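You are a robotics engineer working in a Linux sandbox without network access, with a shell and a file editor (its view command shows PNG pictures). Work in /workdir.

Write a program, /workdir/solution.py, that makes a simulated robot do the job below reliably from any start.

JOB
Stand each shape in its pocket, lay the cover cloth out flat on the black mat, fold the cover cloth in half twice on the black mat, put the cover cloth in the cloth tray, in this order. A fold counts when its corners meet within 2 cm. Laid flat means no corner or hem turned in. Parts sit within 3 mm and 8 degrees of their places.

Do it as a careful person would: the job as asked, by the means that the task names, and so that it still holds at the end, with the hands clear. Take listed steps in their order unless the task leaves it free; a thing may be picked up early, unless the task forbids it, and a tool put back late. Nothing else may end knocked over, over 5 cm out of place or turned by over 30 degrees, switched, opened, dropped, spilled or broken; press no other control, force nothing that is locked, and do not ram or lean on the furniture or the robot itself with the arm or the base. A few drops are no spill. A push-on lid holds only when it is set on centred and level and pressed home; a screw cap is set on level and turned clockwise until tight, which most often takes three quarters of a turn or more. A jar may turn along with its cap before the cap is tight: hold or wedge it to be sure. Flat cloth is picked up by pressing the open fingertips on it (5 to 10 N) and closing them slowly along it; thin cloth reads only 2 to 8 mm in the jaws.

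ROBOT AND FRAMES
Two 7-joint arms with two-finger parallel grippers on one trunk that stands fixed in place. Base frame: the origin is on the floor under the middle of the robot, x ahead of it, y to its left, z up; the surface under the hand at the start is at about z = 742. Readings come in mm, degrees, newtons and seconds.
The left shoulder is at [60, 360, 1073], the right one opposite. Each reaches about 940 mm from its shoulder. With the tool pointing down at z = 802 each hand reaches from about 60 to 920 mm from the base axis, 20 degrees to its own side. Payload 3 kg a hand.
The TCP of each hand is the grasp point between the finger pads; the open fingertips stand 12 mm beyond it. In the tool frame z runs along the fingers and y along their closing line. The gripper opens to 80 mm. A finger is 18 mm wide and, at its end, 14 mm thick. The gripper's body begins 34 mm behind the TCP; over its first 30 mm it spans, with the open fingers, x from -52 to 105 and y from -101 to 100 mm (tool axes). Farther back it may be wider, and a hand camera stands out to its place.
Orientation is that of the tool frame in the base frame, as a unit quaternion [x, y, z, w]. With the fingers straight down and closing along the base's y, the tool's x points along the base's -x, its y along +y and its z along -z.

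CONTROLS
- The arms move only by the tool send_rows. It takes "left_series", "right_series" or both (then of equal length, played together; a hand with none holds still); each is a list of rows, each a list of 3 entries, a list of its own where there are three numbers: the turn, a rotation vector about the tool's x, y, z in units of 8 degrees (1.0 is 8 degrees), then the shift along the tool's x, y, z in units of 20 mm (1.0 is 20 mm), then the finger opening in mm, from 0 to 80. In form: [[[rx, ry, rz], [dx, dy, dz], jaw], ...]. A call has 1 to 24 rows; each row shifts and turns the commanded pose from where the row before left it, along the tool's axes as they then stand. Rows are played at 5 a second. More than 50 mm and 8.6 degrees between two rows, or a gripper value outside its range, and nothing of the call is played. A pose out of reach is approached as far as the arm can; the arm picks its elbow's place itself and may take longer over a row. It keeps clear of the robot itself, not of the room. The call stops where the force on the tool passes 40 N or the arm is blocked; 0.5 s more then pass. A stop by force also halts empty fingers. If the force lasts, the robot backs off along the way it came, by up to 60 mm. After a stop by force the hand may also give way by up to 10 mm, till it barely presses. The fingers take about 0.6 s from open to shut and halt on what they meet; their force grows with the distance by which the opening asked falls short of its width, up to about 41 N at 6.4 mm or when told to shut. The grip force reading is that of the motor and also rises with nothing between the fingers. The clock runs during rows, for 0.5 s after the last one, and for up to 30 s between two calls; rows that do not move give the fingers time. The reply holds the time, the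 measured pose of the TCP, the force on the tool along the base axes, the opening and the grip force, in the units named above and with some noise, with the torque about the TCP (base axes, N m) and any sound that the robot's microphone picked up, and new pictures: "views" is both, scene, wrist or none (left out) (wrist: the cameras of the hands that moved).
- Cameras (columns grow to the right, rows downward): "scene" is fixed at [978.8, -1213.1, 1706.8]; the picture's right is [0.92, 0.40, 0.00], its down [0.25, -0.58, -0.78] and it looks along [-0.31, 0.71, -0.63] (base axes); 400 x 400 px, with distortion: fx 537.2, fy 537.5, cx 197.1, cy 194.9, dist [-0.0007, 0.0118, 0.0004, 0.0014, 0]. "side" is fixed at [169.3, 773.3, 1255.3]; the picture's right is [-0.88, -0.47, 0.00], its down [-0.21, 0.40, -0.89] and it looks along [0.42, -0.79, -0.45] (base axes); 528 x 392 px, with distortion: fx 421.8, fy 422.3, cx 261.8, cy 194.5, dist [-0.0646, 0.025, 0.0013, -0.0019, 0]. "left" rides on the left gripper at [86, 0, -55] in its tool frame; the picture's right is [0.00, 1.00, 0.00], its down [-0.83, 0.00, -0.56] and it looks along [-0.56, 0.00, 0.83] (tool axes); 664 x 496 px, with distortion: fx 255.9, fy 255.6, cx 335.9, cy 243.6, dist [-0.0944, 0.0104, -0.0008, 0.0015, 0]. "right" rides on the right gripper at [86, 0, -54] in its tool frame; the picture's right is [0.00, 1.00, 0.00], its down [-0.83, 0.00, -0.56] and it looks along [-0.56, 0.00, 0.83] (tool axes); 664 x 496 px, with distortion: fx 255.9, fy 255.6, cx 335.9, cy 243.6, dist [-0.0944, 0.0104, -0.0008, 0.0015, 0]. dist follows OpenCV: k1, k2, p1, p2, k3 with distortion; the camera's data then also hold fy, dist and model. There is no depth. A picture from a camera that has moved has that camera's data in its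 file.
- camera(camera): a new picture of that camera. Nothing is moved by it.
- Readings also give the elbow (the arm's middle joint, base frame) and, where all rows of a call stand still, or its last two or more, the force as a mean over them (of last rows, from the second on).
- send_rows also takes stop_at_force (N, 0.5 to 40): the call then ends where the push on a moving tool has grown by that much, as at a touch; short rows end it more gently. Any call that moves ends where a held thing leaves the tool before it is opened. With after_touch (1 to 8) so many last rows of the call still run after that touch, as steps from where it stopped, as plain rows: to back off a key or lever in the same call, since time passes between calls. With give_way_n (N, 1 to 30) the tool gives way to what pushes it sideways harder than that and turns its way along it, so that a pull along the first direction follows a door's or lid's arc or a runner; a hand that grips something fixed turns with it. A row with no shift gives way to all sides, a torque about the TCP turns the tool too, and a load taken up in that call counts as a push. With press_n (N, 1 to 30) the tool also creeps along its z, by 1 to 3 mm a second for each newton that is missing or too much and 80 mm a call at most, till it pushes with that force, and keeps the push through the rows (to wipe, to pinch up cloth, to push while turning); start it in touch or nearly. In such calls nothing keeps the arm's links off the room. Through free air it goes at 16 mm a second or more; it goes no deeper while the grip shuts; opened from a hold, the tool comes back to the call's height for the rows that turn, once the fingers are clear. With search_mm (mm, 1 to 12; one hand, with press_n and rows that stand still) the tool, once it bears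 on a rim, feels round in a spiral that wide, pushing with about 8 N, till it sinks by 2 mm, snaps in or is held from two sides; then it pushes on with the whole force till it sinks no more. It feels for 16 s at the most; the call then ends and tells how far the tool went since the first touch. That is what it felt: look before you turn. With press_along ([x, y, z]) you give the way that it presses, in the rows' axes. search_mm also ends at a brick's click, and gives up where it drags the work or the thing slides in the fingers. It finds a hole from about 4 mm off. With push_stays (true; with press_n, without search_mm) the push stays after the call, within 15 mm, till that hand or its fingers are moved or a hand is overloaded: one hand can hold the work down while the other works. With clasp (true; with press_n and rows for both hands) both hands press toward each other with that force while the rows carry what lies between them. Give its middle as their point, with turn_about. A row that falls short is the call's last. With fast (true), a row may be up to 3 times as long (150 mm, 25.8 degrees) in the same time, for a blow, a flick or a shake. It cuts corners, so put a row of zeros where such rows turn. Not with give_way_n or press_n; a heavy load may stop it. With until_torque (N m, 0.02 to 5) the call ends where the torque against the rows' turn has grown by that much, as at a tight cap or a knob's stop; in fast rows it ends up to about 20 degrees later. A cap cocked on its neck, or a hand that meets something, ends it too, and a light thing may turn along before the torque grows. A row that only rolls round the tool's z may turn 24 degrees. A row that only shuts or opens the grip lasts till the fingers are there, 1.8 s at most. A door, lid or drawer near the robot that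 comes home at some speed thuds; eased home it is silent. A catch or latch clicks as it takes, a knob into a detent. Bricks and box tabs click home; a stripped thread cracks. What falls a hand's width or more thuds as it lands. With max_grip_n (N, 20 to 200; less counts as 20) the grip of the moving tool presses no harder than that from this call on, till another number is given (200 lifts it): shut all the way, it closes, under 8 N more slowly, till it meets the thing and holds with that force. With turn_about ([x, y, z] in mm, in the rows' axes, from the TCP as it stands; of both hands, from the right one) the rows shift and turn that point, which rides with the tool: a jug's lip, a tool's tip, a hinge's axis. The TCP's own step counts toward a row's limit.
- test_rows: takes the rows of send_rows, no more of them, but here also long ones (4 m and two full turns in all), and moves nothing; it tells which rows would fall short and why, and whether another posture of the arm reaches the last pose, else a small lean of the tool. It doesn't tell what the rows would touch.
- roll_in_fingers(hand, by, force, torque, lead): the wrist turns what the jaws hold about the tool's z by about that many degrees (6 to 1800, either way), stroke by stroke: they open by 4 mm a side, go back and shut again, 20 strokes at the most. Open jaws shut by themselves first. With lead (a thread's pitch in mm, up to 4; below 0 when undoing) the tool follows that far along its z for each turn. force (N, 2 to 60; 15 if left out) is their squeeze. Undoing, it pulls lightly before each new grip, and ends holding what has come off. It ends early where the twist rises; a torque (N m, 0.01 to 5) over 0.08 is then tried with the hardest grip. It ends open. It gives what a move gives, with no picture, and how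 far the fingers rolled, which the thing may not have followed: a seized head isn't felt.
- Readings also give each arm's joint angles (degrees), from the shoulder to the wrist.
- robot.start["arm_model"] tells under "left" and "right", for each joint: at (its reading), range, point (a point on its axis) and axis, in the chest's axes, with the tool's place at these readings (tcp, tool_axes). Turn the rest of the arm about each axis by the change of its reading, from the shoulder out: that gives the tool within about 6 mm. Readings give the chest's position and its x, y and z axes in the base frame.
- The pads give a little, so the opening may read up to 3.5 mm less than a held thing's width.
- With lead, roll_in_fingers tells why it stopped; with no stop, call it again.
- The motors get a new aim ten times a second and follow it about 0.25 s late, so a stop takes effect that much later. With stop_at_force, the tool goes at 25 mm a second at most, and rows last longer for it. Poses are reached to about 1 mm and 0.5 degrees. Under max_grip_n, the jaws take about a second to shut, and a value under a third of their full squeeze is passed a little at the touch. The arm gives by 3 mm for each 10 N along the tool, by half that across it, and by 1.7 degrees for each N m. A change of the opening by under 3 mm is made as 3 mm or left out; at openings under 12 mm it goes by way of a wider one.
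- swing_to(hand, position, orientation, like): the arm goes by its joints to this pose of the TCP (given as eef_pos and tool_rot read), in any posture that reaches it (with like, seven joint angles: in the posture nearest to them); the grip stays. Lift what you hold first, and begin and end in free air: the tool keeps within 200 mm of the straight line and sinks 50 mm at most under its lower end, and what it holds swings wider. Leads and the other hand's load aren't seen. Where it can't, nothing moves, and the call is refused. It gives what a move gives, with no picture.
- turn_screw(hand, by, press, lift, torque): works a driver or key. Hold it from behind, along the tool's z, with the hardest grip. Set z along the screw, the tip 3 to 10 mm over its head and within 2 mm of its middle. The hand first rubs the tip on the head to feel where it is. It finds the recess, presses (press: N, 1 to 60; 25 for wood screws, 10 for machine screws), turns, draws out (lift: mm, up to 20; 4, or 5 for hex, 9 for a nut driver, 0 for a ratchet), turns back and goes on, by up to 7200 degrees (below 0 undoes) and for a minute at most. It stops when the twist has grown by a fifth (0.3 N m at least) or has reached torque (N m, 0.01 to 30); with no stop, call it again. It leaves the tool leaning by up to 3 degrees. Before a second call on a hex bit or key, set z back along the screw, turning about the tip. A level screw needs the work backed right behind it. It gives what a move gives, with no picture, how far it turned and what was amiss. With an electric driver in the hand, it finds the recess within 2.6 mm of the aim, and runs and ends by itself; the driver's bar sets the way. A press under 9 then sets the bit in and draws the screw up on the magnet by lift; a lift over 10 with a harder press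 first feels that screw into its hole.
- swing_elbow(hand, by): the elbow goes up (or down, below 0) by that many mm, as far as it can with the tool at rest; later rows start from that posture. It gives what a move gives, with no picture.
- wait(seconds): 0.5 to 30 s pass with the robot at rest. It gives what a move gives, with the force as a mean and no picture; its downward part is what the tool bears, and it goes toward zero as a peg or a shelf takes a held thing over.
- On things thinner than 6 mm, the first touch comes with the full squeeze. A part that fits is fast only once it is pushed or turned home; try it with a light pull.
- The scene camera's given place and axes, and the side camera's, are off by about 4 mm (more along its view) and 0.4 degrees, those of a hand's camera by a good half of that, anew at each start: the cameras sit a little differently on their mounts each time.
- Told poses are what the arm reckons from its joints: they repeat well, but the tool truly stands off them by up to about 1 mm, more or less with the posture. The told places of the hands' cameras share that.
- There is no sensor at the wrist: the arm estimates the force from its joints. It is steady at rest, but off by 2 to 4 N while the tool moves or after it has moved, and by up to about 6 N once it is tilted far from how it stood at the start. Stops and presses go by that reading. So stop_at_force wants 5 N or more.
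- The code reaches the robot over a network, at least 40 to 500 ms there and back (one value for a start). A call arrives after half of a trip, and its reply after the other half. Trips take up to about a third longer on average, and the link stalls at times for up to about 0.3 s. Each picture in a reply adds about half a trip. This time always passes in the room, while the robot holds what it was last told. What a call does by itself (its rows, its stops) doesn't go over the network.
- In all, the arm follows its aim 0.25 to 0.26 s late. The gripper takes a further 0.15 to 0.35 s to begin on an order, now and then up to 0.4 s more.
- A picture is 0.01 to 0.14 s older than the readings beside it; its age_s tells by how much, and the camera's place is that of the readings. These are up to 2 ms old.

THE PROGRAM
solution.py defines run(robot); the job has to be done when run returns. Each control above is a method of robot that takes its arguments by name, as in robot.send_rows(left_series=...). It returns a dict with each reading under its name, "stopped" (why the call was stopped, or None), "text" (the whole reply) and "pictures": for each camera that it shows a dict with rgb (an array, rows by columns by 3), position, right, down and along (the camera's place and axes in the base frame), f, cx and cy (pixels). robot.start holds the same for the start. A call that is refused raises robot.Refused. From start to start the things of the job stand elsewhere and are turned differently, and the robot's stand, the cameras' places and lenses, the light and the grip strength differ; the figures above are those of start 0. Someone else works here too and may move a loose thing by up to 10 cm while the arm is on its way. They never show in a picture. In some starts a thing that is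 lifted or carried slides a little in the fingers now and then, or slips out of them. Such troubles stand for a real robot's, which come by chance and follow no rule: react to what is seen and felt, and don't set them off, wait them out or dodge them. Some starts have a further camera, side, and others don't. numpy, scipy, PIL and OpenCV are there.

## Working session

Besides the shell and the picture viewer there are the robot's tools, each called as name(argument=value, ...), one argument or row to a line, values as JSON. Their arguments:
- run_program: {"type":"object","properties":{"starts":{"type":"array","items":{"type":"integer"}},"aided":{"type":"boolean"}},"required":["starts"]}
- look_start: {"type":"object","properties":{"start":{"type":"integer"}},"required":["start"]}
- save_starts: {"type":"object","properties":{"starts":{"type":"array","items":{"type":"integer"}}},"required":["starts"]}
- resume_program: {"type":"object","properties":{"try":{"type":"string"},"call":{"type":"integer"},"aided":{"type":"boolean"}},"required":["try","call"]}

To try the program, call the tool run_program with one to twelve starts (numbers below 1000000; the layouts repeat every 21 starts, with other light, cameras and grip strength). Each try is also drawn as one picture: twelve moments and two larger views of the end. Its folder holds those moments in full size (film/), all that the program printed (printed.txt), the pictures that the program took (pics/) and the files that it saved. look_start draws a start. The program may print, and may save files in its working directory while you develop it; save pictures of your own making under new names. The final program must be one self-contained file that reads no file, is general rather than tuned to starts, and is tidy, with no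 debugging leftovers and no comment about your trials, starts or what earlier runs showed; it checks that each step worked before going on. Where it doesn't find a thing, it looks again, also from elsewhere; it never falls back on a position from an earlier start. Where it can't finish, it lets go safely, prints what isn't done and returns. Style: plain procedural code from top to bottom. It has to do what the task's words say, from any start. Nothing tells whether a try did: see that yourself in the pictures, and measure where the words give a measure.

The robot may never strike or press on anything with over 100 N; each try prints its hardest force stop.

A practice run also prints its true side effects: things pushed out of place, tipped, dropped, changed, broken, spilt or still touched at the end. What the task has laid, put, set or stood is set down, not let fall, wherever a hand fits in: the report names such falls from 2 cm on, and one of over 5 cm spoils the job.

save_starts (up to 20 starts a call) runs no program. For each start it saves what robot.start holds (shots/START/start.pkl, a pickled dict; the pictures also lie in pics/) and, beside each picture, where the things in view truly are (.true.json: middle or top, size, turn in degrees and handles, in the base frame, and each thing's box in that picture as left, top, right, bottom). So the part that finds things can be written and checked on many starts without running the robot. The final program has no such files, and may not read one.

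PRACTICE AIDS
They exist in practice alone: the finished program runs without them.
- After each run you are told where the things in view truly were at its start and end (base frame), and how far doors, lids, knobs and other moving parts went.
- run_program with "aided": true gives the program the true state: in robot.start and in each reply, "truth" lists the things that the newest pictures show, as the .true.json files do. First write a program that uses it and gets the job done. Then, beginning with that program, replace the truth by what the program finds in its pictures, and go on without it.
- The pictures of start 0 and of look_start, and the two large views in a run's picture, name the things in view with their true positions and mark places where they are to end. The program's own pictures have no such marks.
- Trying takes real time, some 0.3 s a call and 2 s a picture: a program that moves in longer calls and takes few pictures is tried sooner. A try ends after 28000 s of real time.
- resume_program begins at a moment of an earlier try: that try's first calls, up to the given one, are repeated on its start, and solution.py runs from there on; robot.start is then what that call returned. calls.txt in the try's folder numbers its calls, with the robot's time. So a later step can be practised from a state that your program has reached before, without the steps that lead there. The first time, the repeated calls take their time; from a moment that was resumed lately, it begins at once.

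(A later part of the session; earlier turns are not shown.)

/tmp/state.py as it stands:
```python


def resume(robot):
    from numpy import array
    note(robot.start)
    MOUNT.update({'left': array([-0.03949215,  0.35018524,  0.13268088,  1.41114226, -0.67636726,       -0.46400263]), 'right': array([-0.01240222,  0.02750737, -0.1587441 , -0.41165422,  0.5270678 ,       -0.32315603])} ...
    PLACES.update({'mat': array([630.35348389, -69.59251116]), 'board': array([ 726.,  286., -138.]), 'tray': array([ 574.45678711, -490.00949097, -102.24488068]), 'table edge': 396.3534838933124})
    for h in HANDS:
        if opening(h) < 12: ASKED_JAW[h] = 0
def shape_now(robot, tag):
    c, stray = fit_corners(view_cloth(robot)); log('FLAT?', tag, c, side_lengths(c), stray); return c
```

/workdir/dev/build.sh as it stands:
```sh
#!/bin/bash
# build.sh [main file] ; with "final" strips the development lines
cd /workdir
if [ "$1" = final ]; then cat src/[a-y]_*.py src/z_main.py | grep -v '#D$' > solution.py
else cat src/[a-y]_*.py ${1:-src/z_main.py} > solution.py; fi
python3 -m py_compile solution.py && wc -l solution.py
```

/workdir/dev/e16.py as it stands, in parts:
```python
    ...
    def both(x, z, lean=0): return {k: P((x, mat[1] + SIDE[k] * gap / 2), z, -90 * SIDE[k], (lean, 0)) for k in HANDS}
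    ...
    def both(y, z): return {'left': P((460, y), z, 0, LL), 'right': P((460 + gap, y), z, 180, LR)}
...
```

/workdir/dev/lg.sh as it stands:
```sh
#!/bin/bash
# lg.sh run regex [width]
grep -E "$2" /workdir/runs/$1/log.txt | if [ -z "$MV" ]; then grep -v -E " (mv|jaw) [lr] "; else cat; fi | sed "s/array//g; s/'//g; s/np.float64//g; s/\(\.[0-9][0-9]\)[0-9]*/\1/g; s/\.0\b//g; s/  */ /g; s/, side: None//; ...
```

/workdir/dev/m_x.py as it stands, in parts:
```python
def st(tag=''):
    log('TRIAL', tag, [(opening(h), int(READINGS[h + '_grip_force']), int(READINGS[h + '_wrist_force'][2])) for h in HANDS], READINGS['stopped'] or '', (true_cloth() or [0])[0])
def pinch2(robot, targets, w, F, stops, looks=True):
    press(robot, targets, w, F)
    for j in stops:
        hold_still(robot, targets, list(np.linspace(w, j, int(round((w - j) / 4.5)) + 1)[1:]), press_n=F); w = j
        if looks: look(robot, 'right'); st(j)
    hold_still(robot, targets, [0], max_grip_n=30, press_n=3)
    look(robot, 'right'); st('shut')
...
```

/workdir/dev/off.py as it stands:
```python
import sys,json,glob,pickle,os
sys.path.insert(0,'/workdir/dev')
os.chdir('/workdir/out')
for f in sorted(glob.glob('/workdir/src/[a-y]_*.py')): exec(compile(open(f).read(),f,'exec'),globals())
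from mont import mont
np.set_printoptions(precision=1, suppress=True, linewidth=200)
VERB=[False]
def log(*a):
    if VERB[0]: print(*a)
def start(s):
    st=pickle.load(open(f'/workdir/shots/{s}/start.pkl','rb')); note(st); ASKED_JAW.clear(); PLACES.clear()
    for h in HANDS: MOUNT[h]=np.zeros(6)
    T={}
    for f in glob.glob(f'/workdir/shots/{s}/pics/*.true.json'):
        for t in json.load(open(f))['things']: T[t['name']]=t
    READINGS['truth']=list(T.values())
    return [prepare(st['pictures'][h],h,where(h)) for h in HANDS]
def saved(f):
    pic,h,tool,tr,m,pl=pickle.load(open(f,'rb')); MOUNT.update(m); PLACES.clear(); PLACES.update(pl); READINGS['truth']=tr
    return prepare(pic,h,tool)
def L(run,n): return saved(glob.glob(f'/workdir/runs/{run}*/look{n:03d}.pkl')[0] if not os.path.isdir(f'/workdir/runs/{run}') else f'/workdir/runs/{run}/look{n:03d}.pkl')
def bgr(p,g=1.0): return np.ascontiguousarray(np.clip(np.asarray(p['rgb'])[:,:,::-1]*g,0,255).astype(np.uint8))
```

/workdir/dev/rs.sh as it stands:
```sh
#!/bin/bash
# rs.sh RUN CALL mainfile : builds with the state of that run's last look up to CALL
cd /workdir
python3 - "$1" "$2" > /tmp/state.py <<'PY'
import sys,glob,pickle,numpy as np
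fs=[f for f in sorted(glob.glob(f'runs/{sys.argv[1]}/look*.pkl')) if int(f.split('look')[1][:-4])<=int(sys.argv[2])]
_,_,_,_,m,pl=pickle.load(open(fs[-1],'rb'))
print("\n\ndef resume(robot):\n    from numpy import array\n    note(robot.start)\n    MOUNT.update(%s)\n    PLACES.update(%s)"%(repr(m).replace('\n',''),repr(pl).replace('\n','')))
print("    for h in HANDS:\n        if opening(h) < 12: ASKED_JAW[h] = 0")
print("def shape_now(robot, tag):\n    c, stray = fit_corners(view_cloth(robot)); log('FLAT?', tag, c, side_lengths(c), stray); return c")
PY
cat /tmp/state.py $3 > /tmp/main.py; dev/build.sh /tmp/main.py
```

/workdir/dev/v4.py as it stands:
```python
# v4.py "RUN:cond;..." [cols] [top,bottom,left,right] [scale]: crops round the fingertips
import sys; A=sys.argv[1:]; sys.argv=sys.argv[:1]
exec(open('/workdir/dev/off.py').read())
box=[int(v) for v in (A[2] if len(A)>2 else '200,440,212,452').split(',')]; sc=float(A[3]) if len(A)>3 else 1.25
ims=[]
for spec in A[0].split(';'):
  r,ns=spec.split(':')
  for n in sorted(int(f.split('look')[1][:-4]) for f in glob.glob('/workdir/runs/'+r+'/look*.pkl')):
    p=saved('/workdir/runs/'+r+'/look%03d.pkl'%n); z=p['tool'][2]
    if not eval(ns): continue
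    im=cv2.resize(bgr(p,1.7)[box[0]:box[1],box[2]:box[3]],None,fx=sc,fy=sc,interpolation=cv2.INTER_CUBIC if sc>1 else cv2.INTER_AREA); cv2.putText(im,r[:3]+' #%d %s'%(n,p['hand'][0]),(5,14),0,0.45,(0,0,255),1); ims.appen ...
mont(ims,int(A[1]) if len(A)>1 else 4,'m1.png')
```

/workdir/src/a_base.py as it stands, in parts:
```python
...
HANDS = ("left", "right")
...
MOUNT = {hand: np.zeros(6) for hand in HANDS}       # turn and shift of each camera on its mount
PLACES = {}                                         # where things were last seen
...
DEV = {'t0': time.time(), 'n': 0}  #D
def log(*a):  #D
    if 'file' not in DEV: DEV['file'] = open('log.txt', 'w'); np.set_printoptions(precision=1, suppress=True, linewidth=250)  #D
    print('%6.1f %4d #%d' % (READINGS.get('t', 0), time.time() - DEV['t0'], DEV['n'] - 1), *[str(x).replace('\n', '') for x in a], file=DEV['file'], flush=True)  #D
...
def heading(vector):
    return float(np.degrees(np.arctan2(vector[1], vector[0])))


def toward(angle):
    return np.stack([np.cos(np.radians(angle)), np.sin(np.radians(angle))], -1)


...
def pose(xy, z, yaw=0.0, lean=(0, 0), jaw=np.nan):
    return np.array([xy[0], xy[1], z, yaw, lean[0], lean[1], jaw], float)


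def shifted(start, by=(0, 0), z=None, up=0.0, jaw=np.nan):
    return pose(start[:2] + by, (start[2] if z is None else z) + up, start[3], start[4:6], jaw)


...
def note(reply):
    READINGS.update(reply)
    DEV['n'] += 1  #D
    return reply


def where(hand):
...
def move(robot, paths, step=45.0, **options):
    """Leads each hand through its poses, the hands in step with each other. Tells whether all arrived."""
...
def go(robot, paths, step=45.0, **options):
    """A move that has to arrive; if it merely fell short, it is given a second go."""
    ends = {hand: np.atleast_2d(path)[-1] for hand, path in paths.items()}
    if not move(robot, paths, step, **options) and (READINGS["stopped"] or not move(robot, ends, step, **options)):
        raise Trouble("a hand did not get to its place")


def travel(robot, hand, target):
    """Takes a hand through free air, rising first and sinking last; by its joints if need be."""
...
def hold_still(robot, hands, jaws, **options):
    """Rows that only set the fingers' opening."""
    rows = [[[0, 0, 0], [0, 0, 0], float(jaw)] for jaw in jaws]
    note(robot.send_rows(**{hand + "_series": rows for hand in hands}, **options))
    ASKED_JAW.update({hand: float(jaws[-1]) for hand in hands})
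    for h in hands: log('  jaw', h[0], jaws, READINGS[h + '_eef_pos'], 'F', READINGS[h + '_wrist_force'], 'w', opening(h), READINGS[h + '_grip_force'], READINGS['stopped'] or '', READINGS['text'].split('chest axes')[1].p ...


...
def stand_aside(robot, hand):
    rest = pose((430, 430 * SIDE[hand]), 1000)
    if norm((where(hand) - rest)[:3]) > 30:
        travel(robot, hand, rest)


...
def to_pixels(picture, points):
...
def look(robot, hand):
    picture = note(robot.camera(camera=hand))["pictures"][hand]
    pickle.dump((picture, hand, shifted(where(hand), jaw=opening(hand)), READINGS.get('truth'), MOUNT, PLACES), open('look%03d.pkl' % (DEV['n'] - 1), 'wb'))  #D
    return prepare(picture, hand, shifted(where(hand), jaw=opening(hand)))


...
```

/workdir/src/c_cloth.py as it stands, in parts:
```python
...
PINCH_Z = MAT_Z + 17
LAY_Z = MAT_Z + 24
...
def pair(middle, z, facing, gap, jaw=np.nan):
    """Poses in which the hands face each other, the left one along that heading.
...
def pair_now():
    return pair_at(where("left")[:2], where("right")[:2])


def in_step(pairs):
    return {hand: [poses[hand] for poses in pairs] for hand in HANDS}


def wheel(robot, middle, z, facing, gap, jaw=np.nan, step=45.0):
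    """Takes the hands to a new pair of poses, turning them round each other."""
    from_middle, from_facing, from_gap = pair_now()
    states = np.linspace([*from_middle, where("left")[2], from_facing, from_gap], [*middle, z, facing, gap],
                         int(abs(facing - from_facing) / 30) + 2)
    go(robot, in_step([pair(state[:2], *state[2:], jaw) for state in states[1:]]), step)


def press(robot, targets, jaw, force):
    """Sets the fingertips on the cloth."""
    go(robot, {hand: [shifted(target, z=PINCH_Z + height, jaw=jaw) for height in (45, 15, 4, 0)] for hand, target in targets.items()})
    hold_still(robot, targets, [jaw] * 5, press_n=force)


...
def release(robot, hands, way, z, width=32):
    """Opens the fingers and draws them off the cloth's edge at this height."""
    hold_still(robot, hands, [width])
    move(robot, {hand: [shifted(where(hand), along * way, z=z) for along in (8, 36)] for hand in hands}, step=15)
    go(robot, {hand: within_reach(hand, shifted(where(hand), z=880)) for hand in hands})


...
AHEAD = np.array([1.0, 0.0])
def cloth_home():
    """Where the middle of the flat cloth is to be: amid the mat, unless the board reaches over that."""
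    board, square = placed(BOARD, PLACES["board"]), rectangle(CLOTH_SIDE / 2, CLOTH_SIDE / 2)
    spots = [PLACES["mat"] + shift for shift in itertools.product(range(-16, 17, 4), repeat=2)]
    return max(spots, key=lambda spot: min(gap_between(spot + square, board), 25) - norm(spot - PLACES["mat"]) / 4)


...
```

View /workdir/out/m1.png

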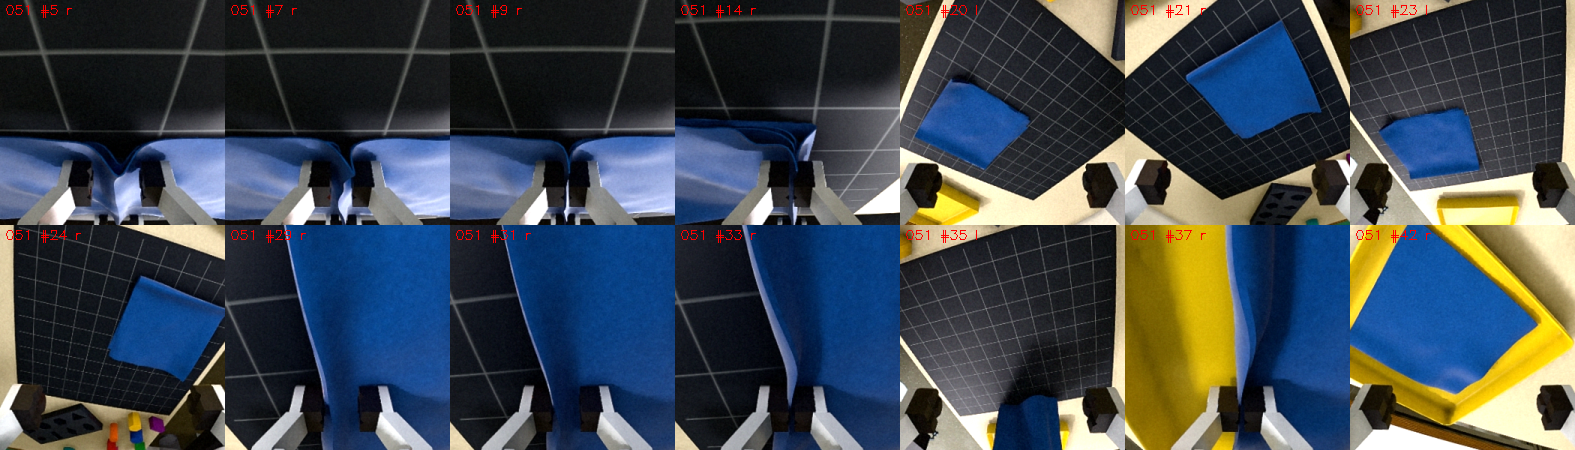

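```bash
cd /workdir; sed -n '147,162p' runs/051_start5/calls.txt | tr '\n' ';'; cat > /tmp/m.py <<'E'
def snap(robot, tag):
    for c in ('scene', 'side'):
        try:
            p = note(robot.camera(camera=c))['pictures'][c]
            p = dict(p, hand='left'); m = MOUNT['left']; MOUNT['left'] = np.zeros(6); p['position'] = np.array(p['position'])
            u, v = to_pixels(p, np.array([*pair_now()[0], 840.0])).astype(int); MOUNT['left'] = m
            r = 50 if c == 'scene' else 70
            cv2.imwrite('snap_%s_%03d.png' % (c, DEV['n']), cv2.resize(np.asarray(p['rgb'])[max(v - r, 0):v + r, max(u - r, 0):u + r, ::-1], (280, 280), interpolation=cv2.INTER_CUBIC))
        except robot.Refused: pass
    st(tag)
def run(robot):
    resume(robot)
    try:
        middle, facing, gap = pair_now()
        wheel(robot, middle, 850, 0, gap + 1, step=20); snap(robot, 850)
        wheel(robot, middle, 941, 0, gap + 1, step=25); snap(robot, 941)
        note(robot.wait(seconds=3)); snap(robot, 'wait')
        wheel(robot, middle, 990, 0, gap - 6, step=25); note(robot.wait(seconds=1.5)); snap(robot, 'slack')
        wheel(robot, middle, 990, 0, gap + 8, step=25); note(robot.wait(seconds=1.5)); snap(robot, 'taut')
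    except Exception:
        log('TROUBLE', traceback.format_exc().replace('\n', ' | ')[-300:])
E
sed -n '/^def snap/,/^    st(tag)/p' /tmp/m.py >> dev/x_lib.py
cat dev/x_lib.py /tmp/m.py > dev/m_x.py; dev/rs.sh 051_start5 9 dev/m_x.py
cat > dev/v5.py <<'E'
import sys,glob,cv2,numpy as np
fs=sorted(glob.glob('/workdir/runs/'+sys.argv[1]+'/snap_*.png')); c=int(sys.argv[2])
ims=[cv2.imread(f) for f in fs]; ims+=[ims[0]*0]*(-len(ims)%c)
cv2.imwrite('/workdir/out/m1.png',np.vstack([np.hstack(ims[k:k+c]) for k in range(0,len(ims),c)]))
E
```

```text
147 248.3 s camera;148 252.1 s send_rows;149 253.8 s send_rows;150 255.4 s send_rows;151 257.2 s send_rows;152 257.3 s camera;153 259.1 s send_rows;154 259.2 s camera;155 261.8 s send_rows;156 261.9 s camera;157 263.8 s send_rows;158 265.2 s send_rows;159 267.3 s wait;160 270.0 s send_rows;161 270.1 s camera;162 272.2 s send_rows;1624 solution.py
```

resume_program(
  try="051_start5",
  call=156,
  aided=true,
)

```text
start 5: the program ran to its end; ended at 277 s after 17 calls; force stops 0; side effects: cover cloth is still touched; picture: runs/052_start5/film.png
truly, at the start (base frame, mm): shape board middle [726.0, 286.0, 750.0], turned -138.0 degrees; square prism middle [538.0, 350.0, 762.0], turned 6.0 degrees; thick cylinder middle [480.0, 256.0, 758.0], turned -84.0 degrees; hexagonal prism middle [514.0, 175.0, 761.0], turned 121.0 degrees; triangular prism middle [444.0, 339.0, 760.0], turned -114.0 degrees; thin cylinder middle [558.0, 244.0, 765.0], turned 81.0 degrees; flat slab middle [442.0, 179.0, 758.0], turned -108.0 degrees; diamond prism middle [512.0, 408.0, 760.0], turned -23.0 degrees; oval prism middle [674.0, 461.0, 759.0], turned -97.0 degrees; cover cloth middle [652.0, -38.0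, 763.0], its own corners [[544.0, 43.0, 750.0], [596.0, -104.0, 743.0], [652.0, -55.0, 793.0], [719.0, 68.0, 743.0]], 28% lying open; black mat top [630.0, -70.0, 742.0], turned -90.0 degrees; cloth tray top [572.0, -492.0, 744.0], turned -102.0 degrees; cloth tray middle [572.0, -492.0, 757.0], turned -102.0 degrees
truly, at the end (base frame, mm): shape board middle [726.0, 286.0, 750.0], turned -138.0 degrees; square prism middle [538.0, 350.0, 762.0], turned 6.0 degrees; thick cylinder middle [480.0, 256.0, 758.0], turned -84.0 degrees; hexagonal prism middle [514.0, 175.0, 761.0], turned 121.0 degrees; triangular prism middle [444.0, 339.0, 760.0], turned -114.0 degrees; thin cylinder middle [558.0, 244.0, 765.0], turned 81.0 degrees; flat slab middle [442.0, 179.0, 758.0], turned -108.0 degrees; diamond prism middle [512.0, 408.0, 760.0], turned -23.0 degrees; oval prism middle [674.0, 461.0, 759.0], turned -97.0 degrees; cover cloth middle [557.0, -72.0, 896.0], its own corners [[639.0, -76.0, 802.0], [638.0, -101.0, 817.0], [643.0, -40.0, 816.0], [635.0, -58.0, 804.0]], 7% lying open; black mat top [630.0, -70.0, 742.0], turned -90.0 degrees; cloth tray top [572.0, -492.0, 744.0], turned -102.0 degrees
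```

```bash
cd /workdir; dev/lg.sh 052_start5 "TRIAL|TROUBLE|SWING|VIEW|FLAT" 220; python3 dev/v5.py 052_start5 5
```

```text
 263.6 49 #3 TRIAL 850 [(3.1, 24, 0), (2.3, 24, 3)] [[645, -188, 743], [649, -184, 747], [647, 46, 744], [644, 46, 743]]
 265.4 56 #6 TRIAL 941 [(3.1, 24, -1), (2.3, 23, 0)] [[638, -73, 754], [638, -102, 770], [642, -43, 765], [635, -59, 755]]
 269.4 68 #9 TRIAL wait [(3.1, 23, 0), (2.3, 24, 0)] [[638, -76, 754], [637, -103, 769], [641, -42, 765], [634, -60, 755]]
 272.9 82 #13 TRIAL slack [(3.1, 23, -1), (2.3, 24, 1)] [[639, -73, 801], [636, -105, 815], [639, -41, 809], [634, -59, 802]]
 276.2 92 #17 TRIAL taut [(3.1, 24, -1), (2.3, 23, 2)] [[639, -76, 802], [638, -101, 817], [643, -40, 816], [635, -58, 804]]
```

View /workdir/out/m1.png

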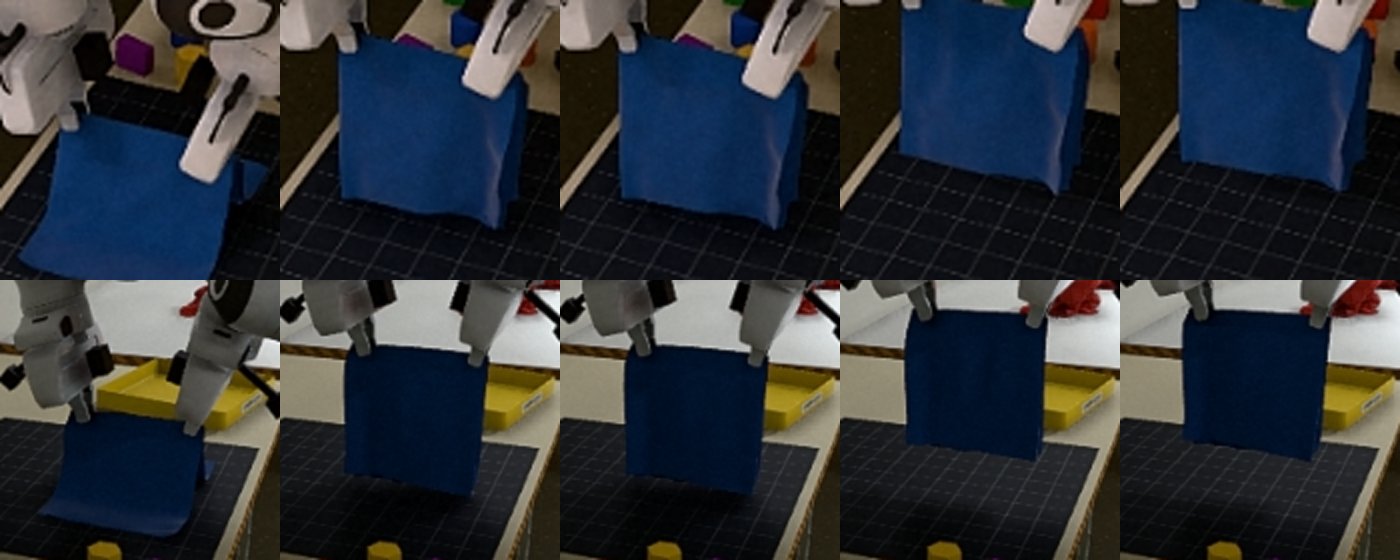

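```bash
cd /workdir; python3 - <<'E'
import re,glob,numpy as np
for f in sorted(glob.glob('runs/04[4-6]*/log.txt')+glob.glob('runs/039*/log.txt')):
    last=None
    for l in open(f):
        m=re.search(r'mv r (\[[^\]]*\])',l)
        if m: last=eval(m[1])
        m=re.search(r'SWING .* ([\d.]+) \((\[\[.*\]\]),',l)
        if m and abs(float(m[1])-346)<16:
            K=np.array(eval(m[2])); o=np.argsort(-K[:,2]); top=sorted(o[:2],key=lambda i:-K[i,1]); bot=sorted(o[2:],key=lambda i:-K[i,1])
            if K[top,2].min()<1000: print(f[5:17],'FOLD',(K-last[:3])[:,[0,2]].tolist()); continue
            print(f[5:17],'face',(top[1]-top[0])%4,'bot',bot,'dx',K[bot,0]-last[0],'dz',K[bot,2]-last[2],'width',K[bot[0],1]-K[bot[1],1])
E
```

```text
039_start12/ face 2 bot [np.int64(2), np.int64(0)] dx [ 19 -31] dz [-285 -155] width 44
039_start12/ face 3 bot [np.int64(0), np.int64(1)] dx [26 -6] dz [-218 -321] width 189
039_start2/l face 3 bot [np.int64(1), np.int64(2)] dx [-4  2] dz [-326 -311] width 357
039_start2/l face 1 bot [np.int64(0), np.int64(3)] dx [37 11] dz [-317 -333] width 342
039_start3/l face 1 bot [np.int64(0), np.int64(3)] dx [18 -7] dz [-333 -340] width 345
039_start3/l face 1 bot [np.int64(0), np.int64(3)] dx [28  3] dz [-305 -307] width 353
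039_start3/l face 3 bot [np.int64(1), np.int64(2)] dx [-12   6] dz [-336 -335] width 358
039_start8/l face 1 bot [np.int64(0), np.int64(3)] dx [24 -3] dz [-253 -311] width 312
044_start10/ FOLD [[26, -312], [-9, -47], [-13, -113], [37, -198]]
044_start10/ face 3 bot [np.int64(3), np.int64(0)] dx [ 3 10] dz [-320 -338] width 359
044_start2/l face 1 bot [np.int64(0), np.int64(3)] dx [-3 -3] dz [-272 -334] width 355
044_start2/l face 3 bot [np.int64(1), np.int64(2)] dx [-1 21] dz [-313 -338] width 361
044_start2/l face 3 bot [np.int64(1), np.int64(2)] dx [13  1] dz [-292 -325] width 362
044_start5/l face 3 bot [np.int64(3), np.int64(0)] dx [-14   5] dz [-318 -342] width 345
044_start5/l face 1 bot [np.int64(2), np.int64(1)] dx [5 9] dz [-326 -326] width 366
044_start5/l face 3 bot [np.int64(3), np.int64(0)] dx [17 -1] dz [-324 -327] width 356
044_start5/l face 1 bot [np.int64(2), np.int64(1)] dx [-5  9] dz [-329 -323] width 360
044_start5/l face 3 bot [np.int64(3), np.int64(0)] dx [8 2] dz [-327 -323] width 359
044_start5/l face 1 bot [np.int64(2), np.int64(1)] dx [-1  1] dz [-328 -325] width 365
045_start3/l face 2 bot [np.int64(3), np.int64(1)] dx [ 22 -29] dz [-232 -227] width 32
045_start3/l face 1 bot [np.int64(3), np.int64(2)] dx [11  4] dz [-282 -334] width 339
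045_start3/l face 1 bot [np.int64(3), np.int64(2)] dx [16 21] dz [-331 -340] width 355
045_start3/l face 1 bot [np.int64(3), np.int64(2)] dx [20 21] dz [-333 -340] width 358
045_start5/l face 1 bot [np.int64(3), np.int64(2)] dx [ 2 12] dz [-341 -341] width 357
045_start5/l face 1 bot [np.int64(3), np.int64(2)] dx [-9  7] dz [-341 -341] width 358
045_start5/l face 3 bot [np.int64(0), np.int64(1)] dx [1 5] dz [-345 -344] width 369
045_start5/l face 1 bot [np.int64(3), np.int64(2)] dx [-3 10] dz [-341 -343] width 370
045_start5/l face 3 bot [np.int64(0), np.int64(1)] dx [ 2 -8] dz [-342 -342] width 368
046_start13/ face 1 bot [np.int64(0), np.int64(3)] dx [-4  3] dz [-342 -332] width 352
046_start13/ face 3 bot [np.int64(2), np.int64(3)] dx [60  9] dz [-322 -339] width 268
046_start16/ face 3 bot [np.int64(3), np.int64(0)] dx [ 7 -1] dz [-332 -342] width 353
046_start16/ face 1 bot [np.int64(2), np.int64(1)] dx [4 5] dz [-331 -343] width 367
046_start16/ face 3 bot [np.int64(3), np.int64(0)] dx [ 8 -5] dz [-336 -343] width 361
046_start16/ face 1 bot [np.int64(2), np.int64(1)] dx [1 5] dz [-341 -343] width 370
046_start2/l face 3 bot [np.int64(0), np.int64(1)] dx [-10   0] dz [-285 -335] width 337
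046_start2/l face 3 bot [np.int64(0), np.int64(1)] dx [ 17 -17] dz [-336 -338] width 359
046_start2/l face 3 bot [np.int64(0), np.int64(1)] dx [ -3 -11] dz [-344 -327] width 351
046_start2/l face 1 bot [np.int64(3), np.int64(2)] dx [22  8] dz [-327 -345] width 355
046_start2/l face 1 bot [np.int64(3), np.int64(2)] dx [8 8] dz [-341 -343] width 366
046_start5/l face 3 bot [np.int64(3), np.int64(0)] dx [ 8 -1] dz [-333 -338] width 354
046_start5/l face 3 bot [np.int64(3), np.int64(0)] dx [ 9 -1] dz [-332 -342] width 356
046_start5/l face 1 bot [np.int64(2), np.int64(1)] dx [21 22] dz [-323 -340] width 366
046_start5/l FOLD [[0, -185], [18, -184], [17, -178], [-18, -173]]
```

```bash
cd /workdir; cat >> dev/x_lib.py <<'E'
def wipe_down(robot, gap):
    middle, facing, _ = pair_now()
    edge, y = PLACES['table edge'], cloth_home()[1]
    wheel(robot, middle, 860, facing, gap, step=20)
    wheel(robot, middle, 955, facing, gap, step=25)
    wheel(robot, np.array([edge - 35, y]), 955, -90, gap, step=25)
    note(robot.wait(seconds=1.0)); snap(robot, 'hang')
    go(robot, in_step([pair(np.array([edge + x, y]), z, -90, gap) for x, z in ((-35, 900), (-35, 810), (10, 785), (60, 772))]), step=20); snap(robot, 'edge')
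    go(robot, in_step([pair(np.array([edge + x, y]), z, -90, gap) for x, z in ((130, 770), (215, 768))]), step=20); snap(robot, 'laid')
    release(robot, HANDS, AHEAD, LAY_Z + 7)
def turn_packet(robot, corners):
    far_left, near_left, near_right, far_right = corners
    yaw = heading(far_left - far_right)
    start = pose(corners.mean(0), PINCH_Z, yaw)
    tray, way = PLACES["tray"][:2], toward(PLACES["tray"][2])
    stand_aside(robot, 'left')
    travel(robot, 'right', shifted(start, z=850, jaw=80))
    press(robot, {'right': start}, 80, 8)
    move(robot, {'right': pose(tray - 290 * way, where('right')[2], PLACES['tray'][2] + 90)}, step=12, press_n=8)
    go(robot, {"right": shifted(where("right"), z=850)})
def carry(robot, corners, w=30, bite=23, F=12, share=0.5, stops=(14,)):
    _, _, near_right, far_right = corners
    yaw = heading(far_right - near_right)
    grip = pose(near_right + share * (far_right - near_right) + (bite - w / 2) * toward(yaw + 90), PINCH_Z, yaw, 3 * toward(yaw + 90))
    travel(robot, "right", shifted(grip, z=850, jaw=w))
    pinch2(robot, {"right": grip}, w, F, stops, False)
    tray, way = PLACES["tray"][:2], toward(PLACES["tray"][2])
    path = [pose(tray + along * way, z, PLACES["tray"][2] + 90) for along, z in ((-155, 810), (-60, 810), (30, 795), (72, LAY_Z + 3))]
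    go(robot, {"right": [shifted(grip, z=775)] + path[:2]}, step=15); snap(robot, 'rim')
    go(robot, {"right": path[2:]}, step=15)
    look(robot, 'right'); st('down')
    hold_still(robot, ['right'], [16])
    move(robot, {'right': [shifted(where('right'), 22 * way, up=6), shifted(where('right'), 22 * way, z=850)]}, step=15)
    travel(robot, 'right', pose(PLACES['tray'][:2] + [0, 60], 920, -60, jaw=80)); look(robot, 'right'); st('tray')
E
sed -i 's/np.array(\[\*pair_now()\[0\], 840.0\])/np.array([*(pair_now()[0] if ASKED_JAW.get("left") == 0 else where("right")[:2]), max(where("right")[2] - 90, 750)])/' dev/x_lib.py
cat > /tmp/m.py <<'E'
def run(robot):
    resume(robot)
    try:
        wipe_down(robot, pair_now()[2] + 1)
        turn_packet(robot, shape_now(robot, 2))
        carry(robot, shape_now(robot, 3))
    except Exception:
        log('TROUBLE', traceback.format_exc().replace('\n', ' | ')[-300:])
E
cat dev/x_lib.py /tmp/m.py > dev/m_x.py; dev/rs.sh 051_start5 9 dev/m_x.py
cat > dev/both.sh <<'E'
#!/bin/bash
# both.sh RUN cond cols : snaps above, looks below
cd /workdir; python3 dev/v5.py $1 8; cp out/m1.png /tmp/a.png; python3 dev/v4.py "$1:${2:-n>0}" ${3:-6} "${4:-60,400,162,502}" ${5:-0.75}
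python3 -c "
import cv2,numpy as np
a,b=cv2.imread('/tmp/a.png'),cv2.imread('/workdir/out/m1.png'); a=cv2.resize(a,(b.shape[1],a.shape[0]*b.shape[1]//a.shape[1]),interpolation=cv2.INTER_AREA); cv2.imwrite('/workdir/out/m1.png',np.vstack([a,b]))"
E
chmod +x dev/both.sh
```

```text
1645 solution.py
```

resume_program(
  try="051_start5",
  call=156,
  aided=true,
)

```text
start 5: the program ran to its end; ended at 336 s after 48 calls; force stops 0; side effects: none; picture: runs/053_start5/film.png
truly, at the start (base frame, mm): shape board middle [726.0, 286.0, 750.0], turned -138.0 degrees; square prism middle [538.0, 350.0, 762.0], turned 6.0 degrees; thick cylinder middle [480.0, 256.0, 758.0], turned -84.0 degrees; hexagonal prism middle [514.0, 175.0, 761.0], turned 121.0 degrees; triangular prism middle [444.0, 339.0, 760.0], turned -114.0 degrees; thin cylinder middle [558.0, 244.0, 765.0], turned 81.0 degrees; flat slab middle [442.0, 179.0, 758.0], turned -108.0 degrees; diamond prism middle [512.0, 408.0, 760.0], turned -23.0 degrees; oval prism middle [674.0, 461.0, 759.0], turned -97.0 degrees; cover cloth middle [652.0, -38.0, 763.0], its own corners [[544.0, 43.0, 750.0], [596.0, -104.0, 743.0], [652.0, -55.0, 793.0], [719.0, 68.0, 743.0]], 28% lying open; black mat top [630.0, -70.0, 742.0], turned -90.0 degrees; cloth tray top [572.0, -492.0, 744.0], turned -102.0 degrees; cloth tray middle [572.0, -492.0, 757.0], turned -102.0 degrees
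truly, at the end (base frame, mm): shape board middle [726.0, 286.0, 750.0], turned -138.0 degrees; square prism middle [538.0, 350.0, 762.0], turned 6.0 degrees; thick cylinder middle [480.0, 256.0, 758.0], turned -84.0 degrees; hexagonal prism middle [514.0, 175.0, 761.0], turned 121.0 degrees; triangular prism middle [444.0, 339.0, 760.0], turned -114.0 degrees; thin cylinder middle [558.0, 244.0, 765.0], turned 81.0 degrees; flat slab middle [442.0, 179.0, 758.0], turned -108.0 degrees; diamond prism middle [512.0, 408.0, 760.0], turned -23.0 degrees; oval prism middle [674.0, 461.0, 759.0], turned -97.0 degrees; cover cloth middle [574.0, -480.0, 747.0], its own corners [[511.0, -369.0, 746.0], [523.0, -384.0, 752.0], [495.0, -379.0, 745.0], [506.0, -369.0, 746.0]], 26% lying open; black mat top [630.0, -70.0, 742.0], turned -90.0 degrees; cloth tray top [572.0, -492.0, 744.0], turned -102.0 degrees; cloth tray middle [572.0, -492.0, 757.0], turned -102.0 degrees
```

```bash
cd /workdir; dev/lg.sh 053_start5 "TRIAL|TROUBLE|SWING|VIEW|FLAT" 220; dev/both.sh 053_start5 "p['hand']=='right'" 7 "60,400,162,502" 0.65
```

```text
 270.9 36 #6 TRIAL hang [(3.1, 24, 0), (2.3, 23, 0)] [[363, -160, 772], [330, -159, 785], [397, -169, 786], [382, -158, 774]]
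 274.7 58 #9 TRIAL edge [(3.1, 24, 0), (2.5, 25, 1)] [[380, -170, 652], [361, -161, 650], [402, -178, 666], [394, -165, 653]]
 277.5 73 #12 TRIAL laid [(3.2, 24, 1), (2.5, 24, 3)] [[449, -170, 745], [446, -166, 749], [461, -178, 743], [448, -167, 745]]
 286.7 95 #21 VIEW ([[451, -171, 745], [447, -168, 749], [462, -178, 743], [450, -168, 745]], 0.26, 757)
 286.7 95 #21 FLAT? 2 [[ 628.1 21.4] [ 440.2 14.3] [ 446.7 -177.2] [ 633.9 -167.7]] [188. 191.6 187.5 189.2] 8.31
 307.6 133 #33 VIEW ([[565, -101, 745], [569, -98, 748], [555, -110, 743], [568, -101, 744]], 0.26, 757)
 307.6 134 #33 FLAT? 3 [[ 749.8 -130.1] [ 558.1 -91.8] [ 527.5 -278.5] [ 708.8 -312.2]] [195.5 189.2 184.5 186.6] 11.43
 321.6 169 #39 TRIAL shut [(79.9, 0, 0), (2, 25, 2)] [[567, -104, 746], [571, -115, 749], [555, -112, 743], [568, -103, 745]]
 325.2 191 #42 TRIAL rim [(79.9, 0, 0), (2, 24, 1)] [[539, -254, 745], [548, -270, 749], [526, -262, 743], [539, -253, 744]]
 328.4 209 #44 TRIAL down [(79.9, 0, 0), (2, 25, 2)] [[511, -369, 746], [523, -386, 752], [495, -379, 745], [506, -369, 746]]
 335.4 219 #48 TRIAL tray [(79.9, 0, 0), (79.9, 0, 2)] [[511, -369, 746], [523, -384, 752], [495, -379, 745], [506, -369, 746]]
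```

View /workdir/out/m1.png

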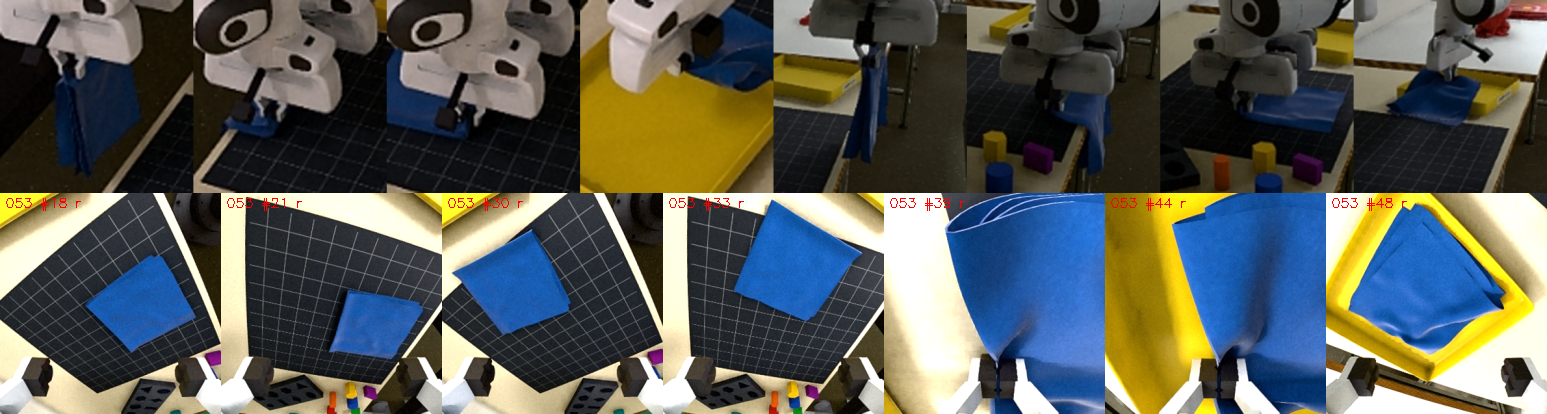

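```bash
cd /workdir; sed -n '188,191p' runs/053_start5/calls.txt | tr '\n' ';'; cat > /tmp/m.py <<'E'
def run(robot):
    resume(robot)
    try:
        carry(robot, np.array([[749.8, -130.1], [558.1, -91.8], [527.5, -278.5], [708.8, -312.2]]), w=46, bite=40, F=14, stops=(34, 24, 15))
    except Exception:
        log('TROUBLE', traceback.format_exc().replace('\n', ' | ')[-300:])
E
sed -i 's/pinch2(robot, {"right": grip}, w, F, stops, False)/pinch2(robot, {"right": grip}, w, F, stops)/' dev/x_lib.py
cat dev/x_lib.py /tmp/m.py > dev/m_x.py; dev/rs.sh 053_start5 33 dev/m_x.py
```

```text
188 307.7 s camera;189 307.9 s camera;190 314.1 s send_rows;191 315.8 s send_rows;1643 solution.py
```

resume_program(
  try="053_start5",
  call=189,
  aided=true,
)

```text
start 5: the program ran to its end; ended at 337 s after 20 calls; force stops 0; side effects: none; picture: runs/054_start5/film.png
truly, at the start (base frame, mm): shape board middle [726.0, 286.0, 750.0], turned -138.0 degrees; square prism middle [538.0, 350.0, 762.0], turned 6.0 degrees; thick cylinder middle [480.0, 256.0, 758.0], turned -84.0 degrees; hexagonal prism middle [514.0, 175.0, 761.0], turned 121.0 degrees; triangular prism middle [444.0, 339.0, 760.0], turned -114.0 degrees; thin cylinder middle [558.0, 244.0, 765.0], turned 81.0 degrees; flat slab middle [442.0, 179.0, 758.0], turned -108.0 degrees; diamond prism middle [512.0, 408.0, 760.0], turned -23.0 degrees; oval prism middle [674.0, 461.0, 759.0], turned -97.0 degrees; cover cloth middle [652.0, -38.0, 763.0], its own corners [[544.0, 43.0, 750.0], [596.0, -104.0, 743.0], [652.0, -55.0, 793.0], [719.0, 68.0, 743.0]], 28% lying open; black mat top [630.0, -70.0, 742.0], turned -90.0 degrees; cloth tray top [572.0, -492.0, 744.0],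 turned -102.0 degrees; cloth tray middle [572.0, -492.0, 757.0], turned -102.0 degrees
truly, at the end (base frame, mm): shape board middle [726.0, 286.0, 750.0], turned -138.0 degrees; square prism middle [538.0, 350.0, 762.0], turned 6.0 degrees; thick cylinder middle [480.0, 256.0, 758.0], turned -84.0 degrees; hexagonal prism middle [514.0, 175.0, 761.0], turned 121.0 degrees; triangular prism middle [444.0, 339.0, 760.0], turned -114.0 degrees; thin cylinder middle [558.0, 244.0, 765.0], turned 81.0 degrees; flat slab middle [442.0, 179.0, 758.0], turned -108.0 degrees; diamond prism middle [512.0, 408.0, 760.0], turned -23.0 degrees; oval prism middle [674.0, 461.0, 759.0], turned -97.0 degrees; cover cloth middle [571.0, -496.0, 747.0], its own corners [[510.0, -385.0, 748.0], [501.0, -397.0, 750.0], [507.0, -387.0, 745.0], [511.0, -385.0, 747.0]], 26% lying open; black mat top [630.0, -70.0, 742.0], turned -90.0 degrees; cloth tray top [572.0, -492.0, 744.0], turned -102.0 degrees; cloth tray middle [572.0, -492.0, 757.0], turned -102.0 degrees
```

```bash
cd /workdir; dev/lg.sh 054_start5 "TRIAL|TROUBLE|SWING|VIEW|FLAT" 220; python3 dev/v4.py "054_start5:n>0" 6 "60,400,182,482" 0.8
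```

```text
 317.9 135 #5 TRIAL 34 [(79.9, 0, 0), (32.6, 1, 15)] [[565, -105, 745], [568, -103, 749], [555, -114, 743], [568, -105, 745]]
 319.8 143 #7 TRIAL 24 [(79.9, 0, 0), (21.8, 0, 3)] [[564, -107, 745], [567, -107, 748], [555, -116, 743], [568, -107, 745]]
 321.5 151 #9 TRIAL 15 [(79.9, 0, 0), (13.1, 5, 14)] [[564, -107, 745], [566, -109, 748], [555, -116, 743], [568, -107, 745]]
 323.1 159 #11 TRIAL shut [(79.9, 0, 0), (7.4, 27, 5)] [[565, -107, 745], [566, -112, 748], [555, -115, 743], [568, -106, 745]]
 326.7 178 #14 TRIAL rim [(79.9, 0, 0), (2.7, 23, 2)] [[525, -284, 744], [521, -292, 746], [518, -292, 741], [528, -284, 743]]
 329.9 192 #16 TRIAL down [(79.9, 0, 0), (2.9, 24, 6)] [[510, -385, 748], [501, -397, 750], [507, -386, 745], [511, -385, 747]]
 337 206 #20 TRIAL tray [(79.9, 0, 0), (79.7, 0, 1)] [[510, -385, 748], [501, -397, 750], [507, -387, 745], [511, -385, 747]]
```

View /workdir/out/m1.png

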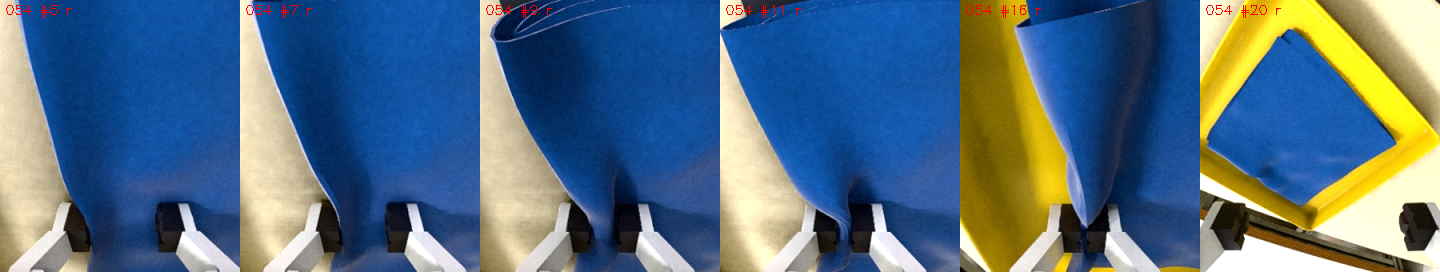

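```bash
cd /workdir; grep " jaw " runs/054_start5/log.txt | sed 's/np.float64//g; s/  */ /g' | cut -c1-420 | head -5;  grep " jaw " runs/051_start5/log.txt | sed 's/np.float64//g; s/  */ /g' | cut -c1-420 | sed -n 13p; echo; MV=1 dev/lg.sh 046_start16 "stopped|closing [^N]|#(58|59|60) " 330 | head -14; grep -E "^ *[0-9]+ " out/summ.txt | head -3 | cut -c1-200; head -c 600 out/summ.txt
```

```text
 316.7 129 #3 jaw r [46, 46, 46, 46, 46] [621.7, -278.0, 755.2] F [-1.6, -2.2, 12.8] w 46.1 0.0 
 317.9 133 #4 jaw r [(42.0), (38.0), (34.0)] [623.0, -276.6, 755.5] F [-1.7, 0.7, 15.5] w 32.6 1.5 
 319.8 142 #6 jaw r [(29.0), (24.0)] [623.4, -278.1, 756.4] F [0.6, -2.0, 3.8] w 21.8 0.6 stopped in row 2 (right hand): the held thing left the tool; the commanded pose is now the measured one stopped in row 2 (right hand): the held thing left the tool; the commanded pose is now the measured one
 321.5 149 #8 jaw r [(19.5), (15.0)] [625.0, -277.9, 756.2] F [-0.9, -3.9, 14.9] w 13.1 5.3 
 323.1 157 #10 jaw r [0] [623.5, -277.8, 758.1] F [1.2, -2.6, 5.5] w 7.4 27.8 
 297.5 154 #30 jaw r [(16.0), (12.0)] [547.8, -210.6, 756.8] F [0.9, -1.7, 2.7] w 14.0 0.8 stopped in row 1 (right hand): the held thing left the tool; the commanded pose is now the measured one stopped in row 1 (right hand): the held thing left the tool; the commanded pose is now the measured one

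 68.7 127 #33 stopped: stopped in row 3 (left hand): the force on the tool changed by as much as was asked; 
 68.7 127 #33 mv l [480, 195, 1130, -90, 0, 0, 0] err [ 0.1 -141.8 0.5 -0.2 -0.2 0.2] F [0.8, -1.5, -1.5] w 2.7 20.3 q [38, -7, -1, 118, 0, 70, -54] stopped in row 3 (left hand): the force on the tool changed by as much as was asked; 
 68.7 127 #33 mv r [480, -334, 1130, 90, 0, 0, 0] err [ -1.9 140.4 -0.7 0. 0.4 0.1] F [-0.3, 4.7, -2.3] w 3.5 20.7 q [29, -20, -7, 131, -2, 68, -66] stopped in row 3 (left hand): the force on the tool changed by as much as was asked; 
 94 187 #48 jaw l [40, 40, 40, 40, 40] [382.2, 97.2, 755.9] F [-0.9, 1.4, -0.3] w 39.7 0.1 stopped in row 5 (right hand): the force on the tool passed its limit at 40 N (the readings are from after the stop); 
 94 187 #48 jaw r [40, 40, 40, 40, 40] [401.8, -237.5, 756.1] F [0.5, 1.4, -1.9] w 40.2 0.1 stopped in row 5 (right hand): the force on the tool passed its limit at 40 N (the readings are from after the stop); 
 99.8 202 #50 jaw l [0] [382.4, 96.6, 755.7] F [0.1, 1.9, -0.2] w 2.2 19.9 stopped in row 1 (right hand): the force on the tool passed its limit at 40 N (the readings are from after the stop); 
 99.8 202 #50 jaw r [0] [402.7, -237.9, 755.7] F [0.5, 1.3, 6.4] w 2.2 19.7 stopped in row 1 (right hand): the force on the tool passed its limit at 40 N (the readings are from after the stop); 
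 105.8 220 #53 stopped: stopped in row 1 (right hand): the force on the tool changed by as much as was asked; 
 105.8 220 #53 mv l [480, 195, 1130, -90, 0, 0, 0] err [ -0. -88.1 -0.7 0.2 0.1 -0.2] F [0.7, -1.4, -1.3] w 2.2 20.5 q [38, -12, -6, 124, -1, 68, -58] stops so far: 2, the hardest at 40 Nstopped in row 1 (right hand): the force on the tool changed by as much as was asked; 
 105.8 220 #53 mv r [480, -334, 1130, 90, 0, 0, 0] err [ 0.9 88.1 0.1 0. 0. 0.3] F [0, 5.2, -2.5] w 2.2 20 q [32, -23, -15, 132, -6, 69, -70] stops so far: 2, the hardest at 40 Nstopped in row 1 (right hand): the force on the tool changed by as much as was asked; 
 118 248 #58 jaw l [40] [231.2, 103, 787.9] F [0.2, 1.9, -0.2] w 40.2 0 stops so far: 2, the hardest at 40 N
 118 248 #58 jaw r [40] [232.6, -241.8, 787.8] F [-1.6, 2.8, -1.4] w 40.2 0 stops so far: 2, the hardest at 40 N
 119.8 251 #59 mv l [231, 103, 850, -90, 0, 0, 40] err [ -0.5 0.1 -31.3 0. 0. 0. ] F [0.4, 2.3, 0.2] w 40.2 0.1 q [48, -1, 9, 172, 2, 10, -35] stops so far: 2, the hardest at 40 N t: 119.8left_eef_pos: [230.7, 103.1, 818.7]left_tool_rot: [0.70, 0.70, -0.00, 0]left_wrist_force: [0.4, 2.3, 0.2]left_wrist_torque: [-0.43, -0.08, 0.0
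 119.8 251 #59 mv r [233, -242, 850, 90, 0, -16, 40] err [ 1.2 1.1 -50. -0. 0. 0. ] F [1.2, 0.7, -2.5] w 40.2 0 q [-14, -77, 108, 174, 90, 74, -93] stops so far: 2, the hardest at 40 N t: 119.8left_eef_pos: [230.7, 103.1, 818.7]left_tool_rot: [0.70, 0.70, -0.00, 0]left_wrist_force: [0.4, 2.3, 0.2]left_wrist_torque: [-0.43, -0.08
== start 0 ['scene', 'right', 'left', 'side'] [547.3, 204.3, 1063.9] [584.6, -224.0, 1065.7] [0.3, 0.1, 1073.0] [1.0, -0.0004, 0.0] 255.9
   shape board [741.0, 105.0, 751.0] [248.0, 124.0, 20.0] -60.0 1
   square prism [500.0, 380.0, 762.0] [28.0, 28.0, 45.0] 132.0 0
   thick cylinder [572.0, 217.0, 758.0] [40.0, 40.0, 36.0] 169.0 0
   hexagonal prism [534.0, 96.0, 761.0] [38.0, 33.0, 42.0] 65.0 0
   triangular prism [684.0, 389.0, 760.0] [38.0, 33.0, 40.0] 170.0 0
   thin cylinder [472.0, 102.0, 765.0] [24.0, 24.0, 50.0] -111.0 0
   flat slab [515.0, 281.0, 758.0] [18.0, 44.0, 36.0] -95.0 0
```

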